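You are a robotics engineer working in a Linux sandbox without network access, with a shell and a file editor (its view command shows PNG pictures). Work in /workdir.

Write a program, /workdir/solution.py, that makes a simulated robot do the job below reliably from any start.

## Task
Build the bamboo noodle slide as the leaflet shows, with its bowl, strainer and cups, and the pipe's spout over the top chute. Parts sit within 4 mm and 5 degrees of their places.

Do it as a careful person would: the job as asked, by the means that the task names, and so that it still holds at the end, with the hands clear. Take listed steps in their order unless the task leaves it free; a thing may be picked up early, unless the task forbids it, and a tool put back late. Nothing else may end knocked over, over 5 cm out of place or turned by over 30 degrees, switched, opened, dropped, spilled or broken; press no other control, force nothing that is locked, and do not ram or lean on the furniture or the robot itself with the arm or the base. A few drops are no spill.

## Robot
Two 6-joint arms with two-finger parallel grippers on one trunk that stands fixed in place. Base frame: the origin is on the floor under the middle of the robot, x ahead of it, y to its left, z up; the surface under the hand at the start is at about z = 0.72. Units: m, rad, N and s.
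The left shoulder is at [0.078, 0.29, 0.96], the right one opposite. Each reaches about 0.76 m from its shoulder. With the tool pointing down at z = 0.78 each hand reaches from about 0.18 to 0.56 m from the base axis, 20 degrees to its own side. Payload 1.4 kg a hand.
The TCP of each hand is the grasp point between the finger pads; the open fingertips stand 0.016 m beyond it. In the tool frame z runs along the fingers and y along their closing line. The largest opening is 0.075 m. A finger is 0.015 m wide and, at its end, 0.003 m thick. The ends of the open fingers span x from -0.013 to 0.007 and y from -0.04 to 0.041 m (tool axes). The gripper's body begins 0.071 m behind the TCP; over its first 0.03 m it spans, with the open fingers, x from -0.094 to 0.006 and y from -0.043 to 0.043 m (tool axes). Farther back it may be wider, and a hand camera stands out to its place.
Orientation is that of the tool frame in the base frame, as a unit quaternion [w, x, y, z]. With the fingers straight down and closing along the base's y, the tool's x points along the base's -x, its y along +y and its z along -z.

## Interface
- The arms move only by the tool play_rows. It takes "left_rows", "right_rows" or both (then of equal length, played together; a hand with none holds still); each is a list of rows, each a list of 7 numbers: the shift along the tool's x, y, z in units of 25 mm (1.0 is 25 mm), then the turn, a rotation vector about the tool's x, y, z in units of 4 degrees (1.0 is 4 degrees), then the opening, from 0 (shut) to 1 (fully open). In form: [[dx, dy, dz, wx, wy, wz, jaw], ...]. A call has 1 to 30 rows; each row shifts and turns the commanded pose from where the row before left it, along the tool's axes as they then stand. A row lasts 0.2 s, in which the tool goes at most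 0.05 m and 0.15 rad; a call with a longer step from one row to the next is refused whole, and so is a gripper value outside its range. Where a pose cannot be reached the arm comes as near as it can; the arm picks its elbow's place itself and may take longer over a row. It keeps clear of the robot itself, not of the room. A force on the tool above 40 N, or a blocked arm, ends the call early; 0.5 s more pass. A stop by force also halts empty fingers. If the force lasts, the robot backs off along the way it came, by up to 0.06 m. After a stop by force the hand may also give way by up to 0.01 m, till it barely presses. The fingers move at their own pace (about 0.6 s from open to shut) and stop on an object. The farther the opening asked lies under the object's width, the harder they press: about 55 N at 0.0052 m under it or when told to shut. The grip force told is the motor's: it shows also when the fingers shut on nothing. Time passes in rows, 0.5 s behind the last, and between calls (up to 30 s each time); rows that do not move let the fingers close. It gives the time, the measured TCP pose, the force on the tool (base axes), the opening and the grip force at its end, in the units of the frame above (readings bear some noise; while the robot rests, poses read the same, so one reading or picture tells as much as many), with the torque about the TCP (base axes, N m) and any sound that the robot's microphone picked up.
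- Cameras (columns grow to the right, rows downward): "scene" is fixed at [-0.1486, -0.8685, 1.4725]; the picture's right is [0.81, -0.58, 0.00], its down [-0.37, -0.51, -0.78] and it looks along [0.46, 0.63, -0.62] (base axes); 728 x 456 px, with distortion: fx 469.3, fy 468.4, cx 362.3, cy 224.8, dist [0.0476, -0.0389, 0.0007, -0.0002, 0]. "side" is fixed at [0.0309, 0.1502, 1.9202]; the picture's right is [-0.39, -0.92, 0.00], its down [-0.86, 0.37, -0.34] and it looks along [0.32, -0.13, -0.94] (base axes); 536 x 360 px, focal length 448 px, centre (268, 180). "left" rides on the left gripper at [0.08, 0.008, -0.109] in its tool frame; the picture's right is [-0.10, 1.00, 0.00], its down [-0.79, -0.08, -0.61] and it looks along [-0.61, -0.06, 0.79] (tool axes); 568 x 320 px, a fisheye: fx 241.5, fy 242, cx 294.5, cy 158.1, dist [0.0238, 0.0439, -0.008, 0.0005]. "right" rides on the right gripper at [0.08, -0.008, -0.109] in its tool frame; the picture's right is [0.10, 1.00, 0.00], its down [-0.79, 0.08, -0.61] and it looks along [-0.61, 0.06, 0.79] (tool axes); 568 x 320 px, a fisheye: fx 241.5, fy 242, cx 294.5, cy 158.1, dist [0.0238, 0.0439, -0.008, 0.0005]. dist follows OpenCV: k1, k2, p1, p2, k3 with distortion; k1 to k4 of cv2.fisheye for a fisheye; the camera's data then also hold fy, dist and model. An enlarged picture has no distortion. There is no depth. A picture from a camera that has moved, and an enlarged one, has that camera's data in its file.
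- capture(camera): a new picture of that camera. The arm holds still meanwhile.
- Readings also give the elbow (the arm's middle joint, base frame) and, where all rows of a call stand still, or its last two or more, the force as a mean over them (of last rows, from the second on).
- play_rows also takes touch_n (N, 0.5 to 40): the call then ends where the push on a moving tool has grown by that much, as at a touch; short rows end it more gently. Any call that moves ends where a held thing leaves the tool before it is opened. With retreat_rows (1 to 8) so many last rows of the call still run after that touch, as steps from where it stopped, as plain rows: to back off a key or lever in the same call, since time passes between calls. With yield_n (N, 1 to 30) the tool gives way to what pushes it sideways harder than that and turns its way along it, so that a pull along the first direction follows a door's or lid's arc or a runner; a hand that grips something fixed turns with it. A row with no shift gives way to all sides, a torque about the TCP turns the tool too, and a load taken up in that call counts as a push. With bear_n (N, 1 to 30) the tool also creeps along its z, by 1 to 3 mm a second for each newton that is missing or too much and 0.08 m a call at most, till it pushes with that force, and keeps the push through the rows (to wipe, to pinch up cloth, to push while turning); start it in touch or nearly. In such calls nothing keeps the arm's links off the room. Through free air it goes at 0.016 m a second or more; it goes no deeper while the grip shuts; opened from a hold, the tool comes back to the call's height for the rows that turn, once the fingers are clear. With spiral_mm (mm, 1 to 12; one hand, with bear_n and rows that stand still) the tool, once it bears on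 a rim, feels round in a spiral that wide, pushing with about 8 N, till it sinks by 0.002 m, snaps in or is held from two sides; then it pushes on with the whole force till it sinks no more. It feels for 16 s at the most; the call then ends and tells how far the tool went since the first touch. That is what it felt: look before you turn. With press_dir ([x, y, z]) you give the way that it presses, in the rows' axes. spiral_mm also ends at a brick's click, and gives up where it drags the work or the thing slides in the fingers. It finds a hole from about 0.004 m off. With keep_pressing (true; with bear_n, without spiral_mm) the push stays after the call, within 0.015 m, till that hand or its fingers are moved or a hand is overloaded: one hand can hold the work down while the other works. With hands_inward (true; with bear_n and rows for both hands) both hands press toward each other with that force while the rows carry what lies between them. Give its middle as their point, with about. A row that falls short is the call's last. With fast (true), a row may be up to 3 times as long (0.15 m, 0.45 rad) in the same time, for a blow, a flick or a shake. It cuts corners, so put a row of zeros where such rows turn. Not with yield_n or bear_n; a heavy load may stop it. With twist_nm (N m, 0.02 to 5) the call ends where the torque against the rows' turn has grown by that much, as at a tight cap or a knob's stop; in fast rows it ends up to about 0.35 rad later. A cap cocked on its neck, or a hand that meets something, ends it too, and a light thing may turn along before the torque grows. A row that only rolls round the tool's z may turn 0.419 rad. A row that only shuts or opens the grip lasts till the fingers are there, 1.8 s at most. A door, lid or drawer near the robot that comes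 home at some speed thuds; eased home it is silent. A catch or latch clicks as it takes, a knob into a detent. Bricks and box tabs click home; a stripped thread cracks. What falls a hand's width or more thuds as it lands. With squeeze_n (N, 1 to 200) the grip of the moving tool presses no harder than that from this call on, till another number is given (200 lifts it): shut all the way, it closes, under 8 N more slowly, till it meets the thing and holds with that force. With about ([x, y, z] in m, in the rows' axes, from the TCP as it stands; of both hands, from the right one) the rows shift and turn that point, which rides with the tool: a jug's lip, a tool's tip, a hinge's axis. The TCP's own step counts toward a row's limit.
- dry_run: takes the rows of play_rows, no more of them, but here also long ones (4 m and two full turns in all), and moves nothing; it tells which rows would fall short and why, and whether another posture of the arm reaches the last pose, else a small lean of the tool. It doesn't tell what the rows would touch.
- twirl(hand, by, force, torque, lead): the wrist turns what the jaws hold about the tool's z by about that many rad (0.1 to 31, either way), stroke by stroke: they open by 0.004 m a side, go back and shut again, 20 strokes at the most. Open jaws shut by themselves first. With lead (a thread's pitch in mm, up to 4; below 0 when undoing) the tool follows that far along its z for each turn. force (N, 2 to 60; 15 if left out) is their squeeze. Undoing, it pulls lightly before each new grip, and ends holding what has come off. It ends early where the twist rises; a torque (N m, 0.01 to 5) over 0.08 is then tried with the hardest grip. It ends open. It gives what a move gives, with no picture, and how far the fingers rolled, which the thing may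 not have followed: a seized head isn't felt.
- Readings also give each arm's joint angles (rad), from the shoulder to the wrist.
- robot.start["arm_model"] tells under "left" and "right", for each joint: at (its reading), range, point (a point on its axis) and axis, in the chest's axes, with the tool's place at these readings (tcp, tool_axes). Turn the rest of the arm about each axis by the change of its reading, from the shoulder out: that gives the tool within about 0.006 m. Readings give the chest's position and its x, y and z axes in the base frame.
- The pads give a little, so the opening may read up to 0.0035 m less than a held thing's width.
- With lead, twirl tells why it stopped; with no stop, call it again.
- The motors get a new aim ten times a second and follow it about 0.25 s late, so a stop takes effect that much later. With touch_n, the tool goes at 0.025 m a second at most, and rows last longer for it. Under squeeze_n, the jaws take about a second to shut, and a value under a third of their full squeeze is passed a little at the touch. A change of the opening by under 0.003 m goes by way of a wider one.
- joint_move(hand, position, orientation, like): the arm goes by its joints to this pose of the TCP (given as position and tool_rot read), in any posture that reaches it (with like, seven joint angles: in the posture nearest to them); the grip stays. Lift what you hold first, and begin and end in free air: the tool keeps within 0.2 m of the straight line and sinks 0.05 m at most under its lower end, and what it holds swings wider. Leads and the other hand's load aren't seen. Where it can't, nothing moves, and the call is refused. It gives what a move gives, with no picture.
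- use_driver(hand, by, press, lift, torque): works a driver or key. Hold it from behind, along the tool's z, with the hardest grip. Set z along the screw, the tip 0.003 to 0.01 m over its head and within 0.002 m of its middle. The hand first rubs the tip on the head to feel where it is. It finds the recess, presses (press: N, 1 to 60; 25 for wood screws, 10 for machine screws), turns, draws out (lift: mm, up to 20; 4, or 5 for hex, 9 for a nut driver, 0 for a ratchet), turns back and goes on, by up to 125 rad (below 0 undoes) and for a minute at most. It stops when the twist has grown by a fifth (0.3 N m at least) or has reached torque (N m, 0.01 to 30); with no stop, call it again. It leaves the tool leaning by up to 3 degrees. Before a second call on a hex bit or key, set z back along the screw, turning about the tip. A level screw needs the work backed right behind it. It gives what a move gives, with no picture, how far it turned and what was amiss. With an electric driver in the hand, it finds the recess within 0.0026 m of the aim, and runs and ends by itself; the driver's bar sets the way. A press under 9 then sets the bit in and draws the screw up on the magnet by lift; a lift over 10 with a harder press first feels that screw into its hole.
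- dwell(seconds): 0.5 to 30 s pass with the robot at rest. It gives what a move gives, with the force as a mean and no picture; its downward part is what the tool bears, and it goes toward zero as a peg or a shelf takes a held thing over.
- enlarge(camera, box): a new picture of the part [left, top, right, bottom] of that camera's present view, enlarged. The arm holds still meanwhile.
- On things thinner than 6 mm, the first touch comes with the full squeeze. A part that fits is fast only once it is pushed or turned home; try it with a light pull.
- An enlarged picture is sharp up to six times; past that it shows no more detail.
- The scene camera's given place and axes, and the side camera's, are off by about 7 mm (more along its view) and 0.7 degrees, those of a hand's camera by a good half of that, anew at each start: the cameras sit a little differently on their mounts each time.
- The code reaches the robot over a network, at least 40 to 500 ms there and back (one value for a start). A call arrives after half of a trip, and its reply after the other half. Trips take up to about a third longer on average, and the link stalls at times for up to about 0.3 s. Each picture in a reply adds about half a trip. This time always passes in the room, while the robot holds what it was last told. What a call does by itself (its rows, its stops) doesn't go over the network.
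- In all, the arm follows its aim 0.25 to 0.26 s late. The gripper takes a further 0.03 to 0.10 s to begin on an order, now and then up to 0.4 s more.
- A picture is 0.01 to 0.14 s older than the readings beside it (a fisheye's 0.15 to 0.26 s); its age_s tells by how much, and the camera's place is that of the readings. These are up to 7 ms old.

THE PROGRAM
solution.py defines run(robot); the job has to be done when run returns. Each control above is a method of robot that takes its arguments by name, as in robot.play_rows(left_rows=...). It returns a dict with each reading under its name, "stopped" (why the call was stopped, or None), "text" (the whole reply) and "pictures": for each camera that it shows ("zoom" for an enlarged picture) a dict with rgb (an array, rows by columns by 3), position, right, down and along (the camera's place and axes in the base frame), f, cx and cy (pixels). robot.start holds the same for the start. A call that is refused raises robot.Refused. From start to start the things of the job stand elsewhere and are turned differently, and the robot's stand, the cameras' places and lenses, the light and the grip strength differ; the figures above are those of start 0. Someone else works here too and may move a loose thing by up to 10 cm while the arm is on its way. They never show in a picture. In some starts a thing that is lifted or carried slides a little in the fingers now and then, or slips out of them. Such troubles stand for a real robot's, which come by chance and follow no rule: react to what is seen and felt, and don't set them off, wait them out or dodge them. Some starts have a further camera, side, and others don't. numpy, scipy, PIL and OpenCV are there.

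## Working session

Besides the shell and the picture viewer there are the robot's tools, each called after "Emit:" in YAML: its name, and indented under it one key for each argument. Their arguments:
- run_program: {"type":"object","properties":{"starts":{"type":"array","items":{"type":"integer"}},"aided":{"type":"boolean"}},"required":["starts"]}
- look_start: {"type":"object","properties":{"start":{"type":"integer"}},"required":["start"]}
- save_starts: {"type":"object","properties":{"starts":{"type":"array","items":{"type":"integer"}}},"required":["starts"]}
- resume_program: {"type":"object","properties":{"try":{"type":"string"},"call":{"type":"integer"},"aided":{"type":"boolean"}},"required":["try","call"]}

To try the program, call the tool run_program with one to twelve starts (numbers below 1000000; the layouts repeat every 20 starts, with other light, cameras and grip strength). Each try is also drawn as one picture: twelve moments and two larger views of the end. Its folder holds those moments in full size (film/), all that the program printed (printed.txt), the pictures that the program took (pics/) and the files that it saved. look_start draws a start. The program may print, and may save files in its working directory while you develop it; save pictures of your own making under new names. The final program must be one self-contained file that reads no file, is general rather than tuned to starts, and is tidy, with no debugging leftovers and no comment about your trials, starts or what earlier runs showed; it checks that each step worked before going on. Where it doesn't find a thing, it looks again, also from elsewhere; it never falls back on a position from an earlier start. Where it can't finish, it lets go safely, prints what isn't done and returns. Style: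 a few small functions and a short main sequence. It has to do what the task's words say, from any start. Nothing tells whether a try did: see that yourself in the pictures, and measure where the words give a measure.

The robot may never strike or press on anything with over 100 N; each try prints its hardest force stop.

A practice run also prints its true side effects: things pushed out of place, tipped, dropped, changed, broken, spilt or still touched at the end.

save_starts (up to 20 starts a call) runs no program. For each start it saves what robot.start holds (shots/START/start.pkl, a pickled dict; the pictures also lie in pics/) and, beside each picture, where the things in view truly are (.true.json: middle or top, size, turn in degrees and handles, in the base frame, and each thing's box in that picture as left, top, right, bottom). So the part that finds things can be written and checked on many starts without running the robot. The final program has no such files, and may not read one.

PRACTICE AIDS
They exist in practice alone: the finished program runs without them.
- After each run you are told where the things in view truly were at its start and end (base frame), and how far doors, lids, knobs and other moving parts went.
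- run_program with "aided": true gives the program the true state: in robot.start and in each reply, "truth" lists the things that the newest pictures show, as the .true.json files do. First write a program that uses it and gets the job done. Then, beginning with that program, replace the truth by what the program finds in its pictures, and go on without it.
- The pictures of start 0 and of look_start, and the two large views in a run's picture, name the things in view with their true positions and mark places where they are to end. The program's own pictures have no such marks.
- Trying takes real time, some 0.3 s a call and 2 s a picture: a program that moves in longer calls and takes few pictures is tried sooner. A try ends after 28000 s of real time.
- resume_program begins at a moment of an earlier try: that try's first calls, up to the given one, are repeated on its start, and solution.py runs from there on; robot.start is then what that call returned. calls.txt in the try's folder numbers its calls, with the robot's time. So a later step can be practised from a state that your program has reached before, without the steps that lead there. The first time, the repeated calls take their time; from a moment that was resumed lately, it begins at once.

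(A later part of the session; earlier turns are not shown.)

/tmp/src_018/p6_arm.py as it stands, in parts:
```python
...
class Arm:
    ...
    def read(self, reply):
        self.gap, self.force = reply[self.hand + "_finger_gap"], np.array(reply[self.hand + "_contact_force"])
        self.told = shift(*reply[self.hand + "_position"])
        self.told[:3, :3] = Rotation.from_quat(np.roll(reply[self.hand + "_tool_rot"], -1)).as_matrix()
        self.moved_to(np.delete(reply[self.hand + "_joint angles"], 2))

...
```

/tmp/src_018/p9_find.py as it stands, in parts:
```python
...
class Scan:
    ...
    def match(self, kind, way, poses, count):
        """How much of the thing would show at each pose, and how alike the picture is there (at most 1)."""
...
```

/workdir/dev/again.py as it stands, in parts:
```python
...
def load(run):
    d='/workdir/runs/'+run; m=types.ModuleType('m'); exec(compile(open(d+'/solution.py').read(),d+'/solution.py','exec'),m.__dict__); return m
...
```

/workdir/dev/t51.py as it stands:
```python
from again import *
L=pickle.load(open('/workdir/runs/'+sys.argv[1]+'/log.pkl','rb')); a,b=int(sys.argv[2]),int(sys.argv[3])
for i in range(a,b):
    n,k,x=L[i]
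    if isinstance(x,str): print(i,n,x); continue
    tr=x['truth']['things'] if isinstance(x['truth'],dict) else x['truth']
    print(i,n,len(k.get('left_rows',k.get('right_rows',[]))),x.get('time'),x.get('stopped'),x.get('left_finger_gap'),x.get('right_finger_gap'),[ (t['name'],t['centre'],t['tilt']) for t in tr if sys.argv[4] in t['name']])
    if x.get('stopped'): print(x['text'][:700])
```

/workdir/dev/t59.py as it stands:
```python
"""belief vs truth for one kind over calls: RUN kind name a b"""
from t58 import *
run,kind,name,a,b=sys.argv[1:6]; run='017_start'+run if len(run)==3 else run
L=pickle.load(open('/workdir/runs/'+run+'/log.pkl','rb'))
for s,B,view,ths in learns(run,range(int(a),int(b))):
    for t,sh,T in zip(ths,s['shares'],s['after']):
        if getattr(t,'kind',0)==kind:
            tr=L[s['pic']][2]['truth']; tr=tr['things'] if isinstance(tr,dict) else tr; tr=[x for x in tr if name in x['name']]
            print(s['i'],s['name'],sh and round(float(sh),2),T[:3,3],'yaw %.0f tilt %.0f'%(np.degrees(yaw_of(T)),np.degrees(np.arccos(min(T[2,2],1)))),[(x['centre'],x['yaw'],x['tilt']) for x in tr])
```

```bash
cd /workdir/dev; sleep 45; cat > t63.py <<'E'
import glob,pickle,numpy as np,collections
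np.set_printoptions(precision=2,suppress=True,linewidth=170)
D=[d for f in sorted(glob.glob('/tmp/ds/*.pkl')) for d in pickle.load(open(f,'rb'))]
for d in D:
    for k in('merit','res','size','cos'): d[k]=d[k].astype(float)
def hit(d,m0=.25,r=.6): return np.minimum(d['merit']/m0,1)*(abs(d['res'])<r)
def base(d): return hit(d).mean()
def weighted(s0,m0=.25,r=.6,p=1):
    def f(d): w=np.minimum(d['size']/s0,1)**p; return (hit(d,m0,r)*w).sum()/w.sum()
    return f
def auc(p,n): return (p[:,None]<=n[None]).mean()
def table(F,sel=lambda d:True,neg='neg'):
    for kind in 'cup bowl strainer red yellow blue chute pipe'.split():
        P=[d for d in D if d['kind']==kind and d['label']=='pos' and sel(d)]; N=[d for d in D if d['kind']==kind and d['label']==neg and sel(d)]
        if not N: continue
        s='%-8s %4d'%(kind,len(P))
        for f in F:
            p,n=np.array([f(d) for d in P]),np.array([f(d) for d in N]); s+=' | %s %s %.3f'%(np.percentile(p,[2,10,50]),np.percentile(n,[50,90,98]),auc(p,n))
        print(s)
if __name__=='__main__':
    own=lambda d:d['cam'] in('left','right') and not d['zoom']
    for sel in own,lambda d:not own(d):
        print(); table([base,weighted(.3),weighted(.3,.5,.4),weighted(.6,.5,.4,2)],sel)
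    for lab in 'pos','neg','real':
        print(lab,np.percentile([d['maha'] for d in D if d['label']==lab and base(d)>.35],[10,50,90,97,99,99.7]))
E
python t63.py
```

```text
cup       266 | [0.36 0.46 0.55] [0.14 0.24 0.29] 0.001 | [0.36 0.47 0.58] [0.12 0.21 0.31] 0.001 | [0.26 0.31 0.42] [0.07 0.13 0.22] 0.001 | [0.19 0.29 0.49] [0.05 0.11 0.18] 0.004
bowl      170 | [0.41 0.49 0.6 ] [0.11 0.2  0.38] 0.002 | [0.43 0.49 0.62] [0.1  0.2  0.35] 0.001 | [0.3  0.36 0.5 ] [0.05 0.11 0.24] 0.003 | [0.23 0.28 0.44] [0.04 0.1  0.22] 0.002
strainer  128 | [0.55 0.62 0.77] [0.14 0.22 0.32] 0.000 | [0.55 0.64 0.78] [0.14 0.21 0.33] 0.000 | [0.41 0.51 0.66] [0.07 0.13 0.23] 0.000 | [0.38 0.61 0.72] [0.07 0.13 0.2 ] 0.000
red       294 | [0.45 0.52 0.63] [0.1  0.19 0.26] 0.006 | [0.47 0.53 0.68] [0.07 0.16 0.25] 0.007 | [0.35 0.42 0.55] [0.04 0.09 0.17] 0.006 | [0.35 0.47 0.61] [0.02 0.08 0.19] 0.005
yellow    335 | [0.29 0.47 0.62] [0.16 0.3  0.48] 0.017 | [0.27 0.49 0.67] [0.14 0.28 0.49] 0.017 | [0.16 0.34 0.55] [0.08 0.21 0.39] 0.019 | [0.14 0.33 0.57] [0.06 0.22 0.4 ] 0.024
blue      304 | [0.47 0.56 0.66] [0.15 0.31 0.45] 0.002 | [0.52 0.6  0.69] [0.15 0.31 0.47] 0.001 | [0.42 0.46 0.56] [0.08 0.22 0.38] 0.002 | [0.35 0.42 0.55] [0.06 0.25 0.43] 0.008
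chute     407 | [0.42 0.55 0.75] [0.14 0.38 0.75] 0.028 | [0.44 0.56 0.75] [0.14 0.38 0.77] 0.027 | [0.33 0.43 0.64] [0.07 0.3  0.63] 0.026 | [0.29 0.43 0.63] [0.06 0.34 0.61] 0.026
pipe      193 | [0.43 0.51 0.65] [0.13 0.34 0.62] 0.017 | [0.43 0.52 0.66] [0.13 0.35 0.62] 0.018 | [0.31 0.38 0.5 ] [0.07 0.28 0.44] 0.020 | [0.26 0.33 0.47] [0.05 0.31 0.52] 0.038

cup       169 | [0.3  0.44 0.63] [0.11 0.17 0.32] 0.012 | [0.26 0.45 0.65] [0.1  0.16 0.28] 0.011 | [0.13 0.28 0.54] [0.05 0.09 0.17] 0.014 | [0.06 0.29 0.61] [0.04 0.07 0.1 ] 0.019
bowl       93 | [0.3  0.41 0.62] [0.07 0.12 0.17] 0.003 | [0.3  0.42 0.63] [0.07 0.12 0.15] 0.002 | [0.17 0.27 0.48] [0.03 0.06 0.08] 0.003 | [0.15 0.25 0.44] [0.03 0.05 0.09] 0.003
strainer  101 | [0.49 0.65 0.82] [0.11 0.19 0.24] 0.000 | [0.51 0.69 0.83] [0.11 0.19 0.25] 0.000 | [0.41 0.52 0.71] [0.06 0.12 0.15] 0.000 | [0.5  0.59 0.78] [0.06 0.11 0.14] 0.000
red       111 | [0.4  0.52 0.68] [0.08 0.13 0.16] 0.000 | [0.43 0.57 0.76] [0.07 0.12 0.15] 0.000 | [0.33 0.45 0.66] [0.03 0.06 0.08] 0.000 | [0.35 0.49 0.7 ] [0.02 0.06 0.09] 0.000
yellow    150 | [0.24 0.5  0.73] [0.08 0.18 0.3 ] 0.003 | [0.24 0.53 0.75] [0.07 0.18 0.32] 0.003 | [0.16 0.4  0.61] [0.04 0.1  0.24] 0.005 | [0.15 0.37 0.62] [0.02 0.1  0.24] 0.005
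blue      204 | [0.49 0.61 0.69] [0.08 0.19 0.35] 0.000 | [0.5  0.63 0.71] [0.08 0.18 0.35] 0.000 | [0.39 0.5  0.59] [0.04 0.12 0.28] 0.000 | [0.36 0.46 0.56] [0.03 0.14 0.27] 0.001
chute     436 | [0.57 0.68 0.81] [0.12 0.28 0.55] 0.001 | [0.58 0.69 0.83] [0.11 0.28 0.55] 0.001 | [0.45 0.58 0.72] [0.05 0.21 0.49] 0.002 | [0.42 0.55 0.73] [0.04 0.23 0.51] 0.004
pipe      727 | [0.33 0.48 0.64] [0.06 0.15 0.29] 0.002 | [0.33 0.49 0.66] [0.06 0.15 0.31] 0.002 | [0.21 0.34 0.51] [0.02 0.07 0.21] 0.002 | [0.18 0.29 0.47] [0.02 0.07 0.24] 0.006
pos [ 0.1   0.87  5.02  9.4  15.37 21.99]
neg [ 1.48 10.89 28.87 37.04 49.69 64.22]
real [ 0.12  0.88  5.9  12.53 21.95 41.29]
```

```bash
cd /workdir/dev; cat > t64.py <<'E'
from t63 import *
def dirs(d,k,p=2):
    w=abs(d['cos'])**p; h=hit(d); n=len(h); return (w@h+k*n*h.mean())/(w.sum(1)+k*n)
def worst(k,p=2): return lambda d:dirs(d,k,p).min()
own=lambda d:d['cam'] in('left','right') and not d['zoom']
if __name__=='__main__':
  for neg in 'neg','axial':
    for sel in own,lambda d:not own(d):
        print(neg); table([base,worst(.02),worst(.02,4),worst(.005,6)],sel,neg)
  for d in D:
    if d['run']=='018_start214' and 230<d['i']<262 and d['kind']=='chute' and d['label']=='real': print(d['i'],d['cam'],'%.2f'%base(d),dirs(d,.02,4),'%.1f'%d['maha'],(d['cos'][0]**4).mean().round(2))
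E
python t64.py
```

```text
neg
cup       266 | [0.36 0.46 0.55] [0.14 0.24 0.29] 0.001 | [0.3  0.35 0.48] [0.11 0.19 0.24] 0.002 | [0.25 0.31 0.45] [0.11 0.19 0.24] 0.003 | [0.22 0.28 0.42] [0.1  0.18 0.24] 0.004
bowl      170 | [0.41 0.49 0.6 ] [0.11 0.2  0.38] 0.002 | [0.29 0.43 0.56] [0.08 0.16 0.24] 0.002 | [0.24 0.42 0.55] [0.07 0.14 0.23] 0.002 | [0.22 0.41 0.54] [0.07 0.13 0.22] 0.002
strainer  128 | [0.55 0.62 0.77] [0.14 0.22 0.32] 0.000 | [0.44 0.55 0.71] [0.11 0.18 0.28] 0.000 | [0.42 0.52 0.68] [0.1  0.17 0.26] 0.000 | [0.38 0.5  0.66] [0.09 0.17 0.23] 0.000
red       294 | [0.45 0.52 0.63] [0.1  0.19 0.26] 0.006 | [0.33 0.44 0.58] [0.06 0.15 0.22] 0.007 | [0.3  0.41 0.57] [0.06 0.14 0.22] 0.007 | [0.28 0.4  0.56] [0.05 0.14 0.22] 0.007
yellow    335 | [0.29 0.47 0.62] [0.16 0.3  0.48] 0.017 | [0.2  0.36 0.58] [0.11 0.22 0.34] 0.012 | [0.2  0.32 0.57] [0.1  0.21 0.34] 0.016 | [0.18 0.3  0.56] [0.1  0.21 0.34] 0.016
blue      304 | [0.47 0.56 0.66] [0.15 0.31 0.45] 0.002 | [0.41 0.47 0.61] [0.09 0.22 0.32] 0.001 | [0.38 0.45 0.6 ] [0.09 0.22 0.33] 0.002 | [0.35 0.44 0.59] [0.08 0.21 0.33] 0.003
chute     407 | [0.42 0.55 0.75] [0.14 0.38 0.75] 0.028 | [0.3  0.44 0.65] [0.11 0.21 0.35] 0.008 | [0.29 0.41 0.64] [0.1  0.2  0.33] 0.007 | [0.26 0.38 0.64] [0.09 0.18 0.31] 0.007
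pipe      193 | [0.43 0.51 0.65] [0.13 0.34 0.62] 0.017 | [0.33 0.42 0.59] [0.09 0.26 0.35] 0.005 | [0.31 0.4  0.59] [0.08 0.25 0.36] 0.005 | [0.31 0.38 0.58] [0.07 0.22 0.36] 0.007
neg
cup       169 | [0.3  0.44 0.63] [0.11 0.17 0.32] 0.012 | [0.2  0.33 0.55] [0.09 0.14 0.21] 0.012 | [0.18 0.3  0.53] [0.09 0.13 0.18] 0.013 | [0.14 0.27 0.51] [0.08 0.13 0.18] 0.014
bowl       93 | [0.3  0.41 0.62] [0.07 0.12 0.17] 0.003 | [0.21 0.28 0.54] [0.06 0.11 0.14] 0.002 | [0.16 0.25 0.53] [0.05 0.1  0.14] 0.002 | [0.13 0.21 0.51] [0.05 0.1  0.13] 0.003
strainer  101 | [0.49 0.65 0.82] [0.11 0.19 0.24] 0.000 | [0.33 0.56 0.76] [0.1  0.16 0.2 ] 0.000 | [0.29 0.54 0.73] [0.09 0.16 0.2 ] 0.000 | [0.26 0.52 0.71] [0.09 0.15 0.19] 0.001
red       111 | [0.4  0.52 0.68] [0.08 0.13 0.16] 0.000 | [0.29 0.39 0.6 ] [0.06 0.11 0.14] 0.005 | [0.26 0.36 0.58] [0.05 0.1  0.14] 0.007 | [0.23 0.31 0.57] [0.05 0.1  0.14] 0.009
yellow    150 | [0.24 0.5  0.73] [0.08 0.18 0.3 ] 0.003 | [0.2  0.38 0.68] [0.06 0.12 0.27] 0.004 | [0.2  0.36 0.67] [0.05 0.11 0.25] 0.005 | [0.2  0.36 0.67] [0.05 0.11 0.21] 0.006
blue      204 | [0.49 0.61 0.69] [0.08 0.19 0.35] 0.000 | [0.38 0.49 0.61] [0.06 0.12 0.17] 0.000 | [0.34 0.45 0.59] [0.05 0.12 0.17] 0.000 | [0.32 0.43 0.58] [0.05 0.11 0.17] 0.000
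chute     436 | [0.57 0.68 0.81] [0.12 0.28 0.55] 0.001 | [0.13 0.31 0.61] [0.09 0.14 0.18] 0.012 | [0.12 0.3  0.6 ] [0.09 0.14 0.17] 0.013 | [0.07 0.26 0.57] [0.08 0.13 0.16] 0.029
pipe      727 | [0.33 0.48 0.64] [0.06 0.15 0.29] 0.002 | [0.18 0.38 0.55] [0.04 0.1  0.18] 0.002 | [0.17 0.36 0.54] [0.04 0.1  0.16] 0.003 | [0.15 0.35 0.53] [0.04 0.1  0.16] 0.005
axial
red       294 | [0.45 0.52 0.63] [0.19 0.33 0.38] 0.002 | [0.33 0.44 0.58] [0.14 0.26 0.33] 0.005 | [0.3  0.41 0.57] [0.13 0.25 0.32] 0.006 | [0.28 0.4  0.56] [0.13 0.24 0.32] 0.007
yellow    335 | [0.29 0.47 0.62] [0.32 0.4  0.46] 0.030 | [0.2  0.36 0.58] [0.16 0.28 0.4 ] 0.021 | [0.2  0.32 0.57] [0.16 0.27 0.39] 0.027 | [0.18 0.3  0.56] [0.16 0.27 0.4 ] 0.029
blue      304 | [0.47 0.56 0.66] [0.35 0.45 0.58] 0.013 | [0.41 0.47 0.61] [0.14 0.26 0.42] 0.009 | [0.38 0.45 0.6 ] [0.14 0.26 0.4 ] 0.010 | [0.35 0.44 0.59] [0.13 0.25 0.39] 0.010
chute     407 | [0.42 0.55 0.75] [0.51 0.79 0.88] 0.183 | [0.3  0.44 0.65] [0.19 0.38 0.6 ] 0.031 | [0.29 0.41 0.64] [0.16 0.35 0.61] 0.032 | [0.26 0.38 0.64] [0.11 0.26 0.56] 0.028
pipe      193 | [0.43 0.51 0.65] [0.4  0.53 0.58] 0.051 | [0.33 0.42 0.59] [0.12 0.22 0.3 ] 0.010 | [0.31 0.4  0.59] [0.12 0.22 0.3 ] 0.010 | [0.31 0.38 0.58] [0.1  0.19 0.29] 0.010
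axial
red       111 | [0.4  0.52 0.68] [0.16 0.27 0.49] 0.005 | [0.29 0.39 0.6 ] [0.1  0.19 0.43] 0.015 | [0.26 0.36 0.58] [0.09 0.19 0.41] 0.020 | [0.23 0.31 0.57] [0.08 0.19 0.4 ] 0.024
yellow    150 | [0.24 0.5  0.73] [0.28 0.38 0.47] 0.038 | [0.2  0.38 0.68] [0.11 0.24 0.32] 0.021 | [0.2  0.36 0.67] [0.11 0.23 0.33] 0.023 | [0.2  0.36 0.67] [0.1  0.21 0.33] 0.022
blue      204 | [0.49 0.61 0.69] [0.26 0.42 0.66] 0.021 | [0.38 0.49 0.61] [0.1  0.2  0.59] 0.024 | [0.34 0.45 0.59] [0.09 0.2  0.58] 0.025 | [0.32 0.43 0.58] [0.08 0.19 0.57] 0.026
chute     436 | [0.57 0.68 0.81] [0.54 0.7  0.85] 0.063 | [0.13 0.31 0.61] [0.14 0.26 0.48] 0.050 | [0.12 0.3  0.6 ] [0.14 0.27 0.51] 0.055 | [0.07 0.26 0.57] [0.1  0.2  0.45] 0.057
pipe      727 | [0.33 0.48 0.64] [0.27 0.41 0.54] 0.027 | [0.18 0.38 0.55] [0.1  0.19 0.34] 0.015 | [0.17 0.36 0.54] [0.1  0.19 0.34] 0.017 | [0.15 0.35 0.53] [0.09 0.18 0.32] 0.019
233 left 0.61 [0.09 0.8  0.17] 38.5 0.22
235 left 0.51 [0.04 0.74 0.11] 15.9 0.27
237 left 0.53 [0.12 0.72 0.16] 4.3 0.27
241 left 0.43 [0.08 0.63 0.16] 0.4 0.33
242 scene 0.45 [0.11 0.52 0.53] 4.1 0.16
243 side 0.06 [0.04 0.06 0.04] 0.1 0.13
246 left 0.44 [0.14 0.63 0.22] 0.5 0.34
247 scene 0.47 [0.13 0.52 0.3 ] 1.0 0.09
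248 side 0.41 [0.16 0.5  0.4 ] 0.1 0.23
250 left 0.44 [0.1  0.64 0.17] 0.1 0.33
252 left 0.47 [0.13 0.67 0.21] 0.1 0.34
255 left 0.48 [0.13 0.7  0.2 ] 0.2 0.35
258 left 0.68 [0.16 0.87 0.19] 4.6 0.24
```

```bash
cd /workdir/dev; cat > t65.py <<'E'
from t64 import *
def comb(c,k=.02,p=2): return lambda d:min(base(d),c*dirs(d,k,p).min())
def geo(k=.02,p=2): return lambda d:np.sqrt(base(d)*min(base(d),dirs(d,k,p).min()))
F=[base,comb(1.4),comb(1.7),comb(2),comb(1.4,.05),comb(1.7,.02,4),geo()]
for sel in own,lambda d:not own(d):
  print()
  for kind in 'cup bowl strainer red yellow blue chute pipe'.split():
    s='%-8s'%kind
    for f in F:
        s+=' |'
        for lab in 'pos','neg','axial':
            v=np.array([f(d) for d in D if d['kind']==kind and d['label']==lab and sel(d)]); s+=' %4.1f'%(100*np.mean(v<=.35 if lab=='pos' else v>.35)) if len(v) else '    -'
    print(s)
L=[(d['run'],d['i'],d['cam'],d['car'],round(base(d),2),dirs(d,.02)) for d in D if d['kind']=='chute' and d['label']=='pos' and base(d)>.35 and comb(1.7)(d)<=.35]
for l in L: print(*l)
E
python t65.py
```

```text
cup      |  1.4  0.7    - |  1.8  0.4    - |  1.4  0.7    - |  1.4  0.7    - |  1.8  0.7    - |  1.8  0.7    - |  3.2  0.4    -
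bowl     |  1.7  2.9    - |  1.7  1.1    - |  1.7  2.9    - |  1.7  2.9    - |  1.7  2.3    - |  1.7  1.7    - |  2.2  1.7    -
strainer |  0.0  1.5    - |  0.0  1.5    - |  0.0  1.5    - |  0.0  1.5    - |  0.0  1.5    - |  0.0  1.5    - |  0.0  0.7    -
red      |  0.0  0.6  4.9 |  0.6  0.6  4.9 |  0.0  0.6  4.9 |  0.0  0.6  4.9 |  0.3  0.6  4.9 |  0.3  0.6  4.9 |  0.6  0.6  2.2
yellow   |  4.0  6.4 29.1 |  4.3  4.1 14.1 |  4.0  4.4 18.6 |  4.0  5.2 21.4 |  4.3  4.1 15.5 |  4.0  4.4 18.2 |  5.7  2.3  6.4
blue     |  0.3  6.0 46.9 |  0.3  4.1  9.0 |  0.3  4.7 15.3 |  0.3  5.0 22.0 |  0.3  4.1 10.2 |  0.3  4.7 15.3 |  0.3  3.2  6.8
chute    |  1.2 12.1 70.2 |  1.2  4.7 32.1 |  1.2  6.7 41.2 |  1.2  7.7 46.0 |  1.2  7.2 44.9 |  1.2  5.6 35.8 |  1.6  5.3 39.1
pipe     |  0.0  9.2 71.8 |  0.0  7.3  3.6 |  0.0  8.3  7.3 |  0.0  8.3 13.6 |  0.0  7.8  6.4 |  0.0  8.3  7.3 |  1.0  5.3  5.5

cup      |  3.9  1.9    - |  5.1  1.2    - |  4.5  1.9    - |  3.9  1.9    - |  4.5  1.2    - |  5.1  1.2    - |  6.2  1.2    -
bowl     |  4.1  0.0    - |  7.1  0.0    - |  4.1  0.0    - |  4.1  0.0    - |  7.1  0.0    - |  6.1  0.0    - | 10.2  0.0    -
strainer |  0.0  0.0    - |  0.0  0.0    - |  0.0  0.0    - |  0.0  0.0    - |  0.0  0.0    - |  0.0  0.0    - |  0.0  0.0    -
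red      |  0.0  0.0  8.4 |  1.6  0.0  7.2 |  0.8  0.0  7.2 |  0.8  0.0  7.2 |  0.8  0.0  7.2 |  1.6  0.0  7.2 |  1.6  0.0  6.0
yellow   |  3.2  1.3 17.5 |  4.5  1.3  3.2 |  3.9  1.3  3.2 |  3.2  1.3  6.5 |  3.9  1.3  3.2 |  3.9  1.3  3.2 |  5.8  1.3  1.9
blue     |  0.0  1.9 18.5 |  0.0  1.0  6.0 |  0.0  1.0  6.5 |  0.0  1.0  7.0 |  0.0  1.0  6.0 |  0.0  1.0  6.5 |  0.0  1.0  5.5
chute    |  0.0  7.0 91.6 |  6.8  0.2 11.2 |  6.1  0.7 19.3 |  4.6  1.3 31.0 |  4.8  1.1 27.9 |  5.9  0.9 20.0 |  5.0  0.4 20.4
pipe     |  2.7  1.2 24.5 |  4.3  0.3  4.8 |  4.0  0.5  5.9 |  3.5  0.7  8.9 |  4.1  0.4  5.1 |  4.3  0.3  5.9 |  5.2  0.3  3.2
015_start20 214 side left 0.69 [0.1  0.91 0.84]
015_start20 215 scene left 0.57 [0.1  0.68 0.53]
015_start20 222 side left 0.74 [0.11 0.94 0.89]
015_start20 223 scene left 0.65 [0.17 0.81 0.57]
015_start20 228 side left 0.71 [0.06 0.95 0.88]
015_start20 229 scene left 0.57 [0.11 0.7  0.52]
015_start20 234 side left 0.71 [0.07 0.93 0.89]
015_start20 235 scene left 0.63 [0.16 0.78 0.56]
015_start20 240 side left 0.71 [0.08 0.94 0.89]
015_start20 241 scene left 0.62 [0.15 0.74 0.57]
015_start20 248 side left 0.71 [0.07 0.94 0.89]
015_start20 249 scene left 0.68 [0.17 0.82 0.6 ]
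015_start20 254 side left 0.73 [0.07 0.96 0.92]
015_start20 255 scene left 0.59 [0.18 0.71 0.54]
015_start20 260 side left 0.75 [0.17 0.95 0.9 ]
015_start20 261 scene left 0.67 [0.17 0.8  0.59]
015_start20 290 side left 0.75 [0.16 0.93 0.87]
015_start20 291 scene left 0.61 [0.17 0.72 0.56]
015_start26 474 scene left 0.8 [0.15 0.92 0.42]
015_start27 229 side left 0.89 [0.17 0.98 0.97]
015_start28 306 scene left 0.81 [0.19 0.9  0.62]
017_start102 299 scene left 0.39 [0.19 0.39 0.36]
017_start113 506 scene right 0.75 [0.19 0.93 0.23]
017_start113 520 scene right 0.76 [0.21 0.94 0.26]
017_start113 534 scene right 0.76 [0.19 0.94 0.23]
017_start115 364 scene left 0.63 [0.14 0.74 0.74]
017_start115 374 scene left 0.55 [0.14 0.61 0.49]
017_start117 419 scene left 0.59 [0.2  0.71 0.24]
```

```bash
cd /workdir; python - <<'E'
import glob,re
for f in sorted(glob.glob('runs/01[578]_*/notes.txt')):
    L=open(f).read().split('\n'); picking=False
    for a,b in zip(L,L[1:]):
        if ' move ' in a: picking=True
        if 'at grasp' in a or 'SETBACK' in a: picking=False
        ma,mb=(re.match(r'(\d+) \d+s +see (left|right) (\w+) ([\d.]+)$',x) for x in(a,b))
        if picking and ma and mb and ma[1]==mb[1] and float(mb[4])>.35: print(f[5:17],a,'|',b)
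E
grep -v " see " runs/015_start20/notes.txt | awk '$1>=200 && $1<=240' | cut -c1-120 | head -20; cd dev; python t59.py 015_start20 chute chute 212 216 | cut -c1-200| uniq -w 9
```

```text
015_start21/ 201 461s    see right red 0.16 | 201 461s    see right red 0.51
015_start29/ 787 1338s    see left pipe 0.32 | 787 1338s    see left pipe 0.53
017_start115 29 118s    see right cup 0.16 | 29 118s    see right cup 0.58
017_start117 637 1117s    see right pipe 0.34 | 637 1117s    see right pipe 0.36
018_start214 235 517s    see left chute 0.06 | 235 517s    see left chute 0.51
206 418s at grasp [-2.2 1.9 -0.3 | -0.3 -0.4 0.0]
207 420s gap 0.0448
209 422s in hand chute 1 0.802 0.802
209 422s slid [1.1 -0.9 0.3 | 0.2 -0.1 -0.3]
211 428s in hand chute 1 0.734 0.734
211 428s slid [-0.3 -0.0 0.1 | -0.0 -0.1 -0.0]
215 432s ran up chute [2.4 1.4 22.4 | 0.0 0.3 0.6]
217 435s ran up chute [1.1 0.3 19.1 | 0.1 0.1 -0.3]
218 438s lowered chute [6.0 3.2 8.7 | 0.6 -1.0 -0.3] [0.5 0.1 6. ]
220 445s stirred chute [6.4 3.8 8.8 | 1.0 -1.6 0.1] [-3.7  2.7  4.7]
223 445s seen down chute [9.3 5.2 10.0 | 0.9 -0.9 0.3]
225 448s in hand chute 1 0.741 0.741
225 448s slid [-0.2 -0.3 -0.2 | 0.2 -0.2 0.3]
229 451s ran up chute [1.3 -0.3 20.7 | 0.0 0.2 0.2]
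230 454s lowered chute [4.8 2.6 8.3 | 0.6 -0.7 0.2] [-0.1 -0.4  6.6]
232 461s stirred chute [5.8 3.1 7.4 | 1.0 -1.2 0.1] [-3.2  3.6  4.9]
235 461s seen down chute [9.1 4.8 10.0 | 1.2 -0.8 -0.0]
237 464s in hand chute 1 0.729 0.729
237 464s slid [-0.2 -0.2 -0.1 | 0.2 -0.2 0.2]
213 left 0.77 [ 0.376  -0.11    0.8057] yaw -89 tilt 0 [([0.314, 0.164, 0.748], -179.0, 0), ([0.381, -0.116, 0.834], -88.0, 1), ([0.483, 0.391, 0.748], 135.0, 0)]
214 side 0.69 [ 0.3768 -0.1114  0.8056] yaw -88 tilt 0 [([0.314, 0.164, 0.748], -179.0, 0), ([0.381, -0.116, 0.834], -88.0, 1), ([0.483, 0.391, 0.748], 135.0, 0)]
215 scene 0.58 [ 0.3766 -0.1114  0.8054] yaw -88 tilt 0 [([0.314, 0.164, 0.748], -179.0, 0), ([0.381, -0.116, 0.834], -88.0, 1), ([0.483, 0.391, 0.748], 135.0, 0)]
```

```bash
cd /workdir; python - <<'E'
import glob,re,numpy as np
for f in sorted(glob.glob('runs/01[578]_*/notes.txt')):
    out=[]
    for l in open(f):
        m=re.search(r'in hand (\w+)',l)
        if m: kind=m[1]
        if ' move ' in l: wall=' wall ' in l; mv=l.split(' move ')[1].strip()
        m=re.search(r'^(\d+).*slid \[(.*)\]',l)
        if m:
            v=np.array(list(map(float,m[2].replace('|','').split())))
            if np.hypot(v[0],v[2])>(9 if kind=='bowl' else 4.5): out.append('%s %s(%.0f,%.0f)'%(m[1],kind,v[0],v[2]))
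        if 'left the tool' in l: out.append('%s OUT %s'%(l.split()[0],mv))
    if out: print(f[5:17],*out)
E
cd dev; python t51.py 018_start203 305 311 chute | cut -c1-250; python t51.py 018_start208 253 262 chute | cut -c1-250
```

```text
015_start21/ 156 red(4,-5)
015_start27/ 199 OUT chute left 2.16 [-30.6 0.2 46.6 | 4.8 138.8 10.2] True 391 blue(-5,-1)
015_start28/ 123 cup(-2,5)
015_start36/ 415 chute(4,-3)
017_start102 381 OUT chute left 3.45 [-40.7 1.6 43.4 | 14.5 137.9 31.8] True
017_start105 422 chute(-6,3) 427 chute(6,-3)
017_start107 409 OUT chute left 4.98 [-59.3 3.1 42.6 | 22.6 124.8 39.3] True
017_start113 439 OUT chute left 3.94 [-44.2 2.2 42.7 | 18.5 128.0 33.1] True 465 chute(1,6)
018_start200 264 yellow(-4,9)
018_start203 308 OUT chute left 6.23 chute [-35.0 -0.0 49.5 | 0.6 165.1 2.6] False
018_start208 43 cup(-5,6) 259 OUT chute right 1.94 chute [0.9 -0.1 44.5 | 159.7 -3.2 -67.9] True
018_start211 257 red(-4,-3) 471 chute(-5,1)
018_start213 430 pipe(11,16)
018_start216 451 pipe(-13,10)
305 play_rows 7 649.1 None 0.0608 0.0396 [('bamboo chute', [0.574, 0.153, 0.748], 0), ('bamboo chute', [0.531, -0.114, 0.81], 0), ('bamboo chute', [0.569, 0.397, 0.748], 0)]
306 play_rows 1 650.8 None 0.045 0.0396 [('bamboo chute', [0.574, 0.153, 0.748], 0), ('bamboo chute', [0.531, -0.114, 0.81], 0), ('bamboo chute', [0.569, 0.398, 0.749], 1)]
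307 play_rows 11 653.8 stopped in row 11 (left hand): the held thing left the tool; the commanded pose is now the measured one 0.0 0.0396 [('bamboo chute', [0.574, 0.153, 0.748], 0), ('bamboo chute', [0.531, -0.114, 0.81], 0), ('bamboo chute', [0.566
time: 653.8
left_position: [0.5396, 0.3882, 0.8131]
left_tool_rot: [0.135, -0.144, 0.979, 0.043]
left_contact_force: [0.2, -0.8, -0.3]
left_wrist_torque: [-0.03, 0.03, 0.0]
left_finger_gap: 0.0
left_grip_force: 44.9
left_joint angles: [-0.166, 0.88, 0.0, 1.223, 0.766, 1.649, 0.115]
left_elbow: [0.2801, 0.3368, 1.128]
right_position: [0.3204, -0.3591, 1.1385]
right_tool_rot: [0.286, -0.242, 0.927, -0.034]
right_contact_force: [0.2, 0.7, -0.2]
right_wrist_torque: [-0.02, -0.02, 0.01]
right_finger_gap: 0.0396
right_grip_force: 0.0
right_joint angles: [-0.25, -0.218, 0.0, 1.417, 1.395, 1.36, -0.702]
right_elbow: [0.024, -0.291, 1.2179]
left joints allow a turn about the tool's z of: [2.269, -1.9
308 joint_move 0 654.8 None 0.0 0.0396 [('bamboo chute', [0.574, 0.153, 0.748], 0), ('bamboo chute', [0.531, -0.114, 0.81], 0), ('bamboo chute', [0.566, 0.389, 0.748], 0)]
309 play_rows 1 655.8 None 0.0 0.0396 [('bamboo chute', [0.574, 0.153, 0.748], 0), ('bamboo chute', [0.531, -0.114, 0.81], 0), ('bamboo chute', [0.566, 0.389, 0.748], 0)]
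310 play_rows 1 657.0 None 0.018 0.0396 [('bamboo chute', [0.574, 0.153, 0.748], 0), ('bamboo chute', [0.531, -0.114, 0.81], 0), ('bamboo chute', [0.566, 0.389, 0.748], 0)]
253 play_rows 1 539.2 None 0.0673 0.0445 [('bamboo chute', [0.463, 0.158, 0.749], 1), ('bamboo chute', [0.596, 0.23, 0.748], 0), ('bamboo chute', [0.534, 0.378, 0.748], 0)]
254 play_rows 11 542.0 None 0.0673 0.0445 [('bamboo chute', [0.462, 0.157, 0.786], 1), ('bamboo chute', [0.596, 0.23, 0.748], 0), ('bamboo chute', [0.534, 0.378, 0.748], 0)]
255 capture 0 None None None None [('bamboo chute', [0.462, 0.156, 0.786], 1), ('bamboo chute', [0.596, 0.23, 0.748], 0), ('bamboo chute', [0.534, 0.378, 0.748], 0)]
256 enlarge 0 None None None None [('bamboo chute', [0.462, 0.157, 0.786], 1), ('bamboo chute', [0.596, 0.23, 0.748], 0), ('bamboo chute', [0.534, 0.378, 0.748], 0)]
257 enlarge 0 None None None None [('bamboo chute', [0.462, 0.157, 0.786], 1), ('bamboo chute', [0.596, 0.23, 0.748], 0), ('bamboo chute', [0.534, 0.378, 0.748], 0)]
258 play_rows 30 546.6 stopped in row 9 (right hand): the held thing left the tool; the commanded pose is now the measured one 0.0673 0.0 [('bamboo chute', [0.467, 0.167, 0.748], 0), ('bamboo chute', [0.596, 0.23, 0.748], 0), ('bamboo chute', [0.534,
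time: 546.6
left_position: [0.3218, 0.3528, 1.1392]
left_tool_rot: [0.306, 0.255, 0.917, 0.01]
left_contact_force: [0.1, 0.8, -0.5]
left_wrist_torque: [0.01, -0.03, -0.01]
left_finger_gap: 0.0673
left_grip_force: 0.1
left_joint angles: [-0.271, -0.232, 0.0, 1.431, 1.382, 1.283, -0.73]
left_elbow: [0.0211, 0.2889, 1.217]
right_position: [0.4833, 0.1711, 0.98]
right_tool_rot: [0.45, 0.07, 0.872, 0.179]
right_contact_force: [-3.2, -4.2, 0.6]
right_wrist_torque: [-0.02, -0.01, 0.02]
right_finger_gap: 0.0
right_grip_force: 33.9
right_joint angles: [0.925, 0.813, 0.0, 0.976, 0.442, 2.089, 0.826]
right_elbow: [0.187, -0.1309, 1.142]
right joints allow a turn about the tool's z of: [1.222, -2.967]
c
259 joint_move 0 547.5 None 0.0673 0.0 [('bamboo chute', [0.467, 0.167, 0.748], 0), ('bamboo chute', [0.596, 0.23, 0.748], 0), ('bamboo chute', [0.534, 0.378, 0.748], 0)]
260 play_rows 1 548.4 None 0.0673 0.0 [('bamboo chute', [0.467, 0.167, 0.748], 0), ('bamboo chute', [0.596, 0.23, 0.748], 0), ('bamboo chute', [0.534, 0.378, 0.748], 0)]
261 play_rows 1 549.5 None 0.0673 0.0179 [('bamboo chute', [0.467, 0.167, 0.748], 0), ('bamboo chute', [0.596, 0.23, 0.748], 0), ('bamboo chute', [0.534, 0.378, 0.748], 0)]
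```

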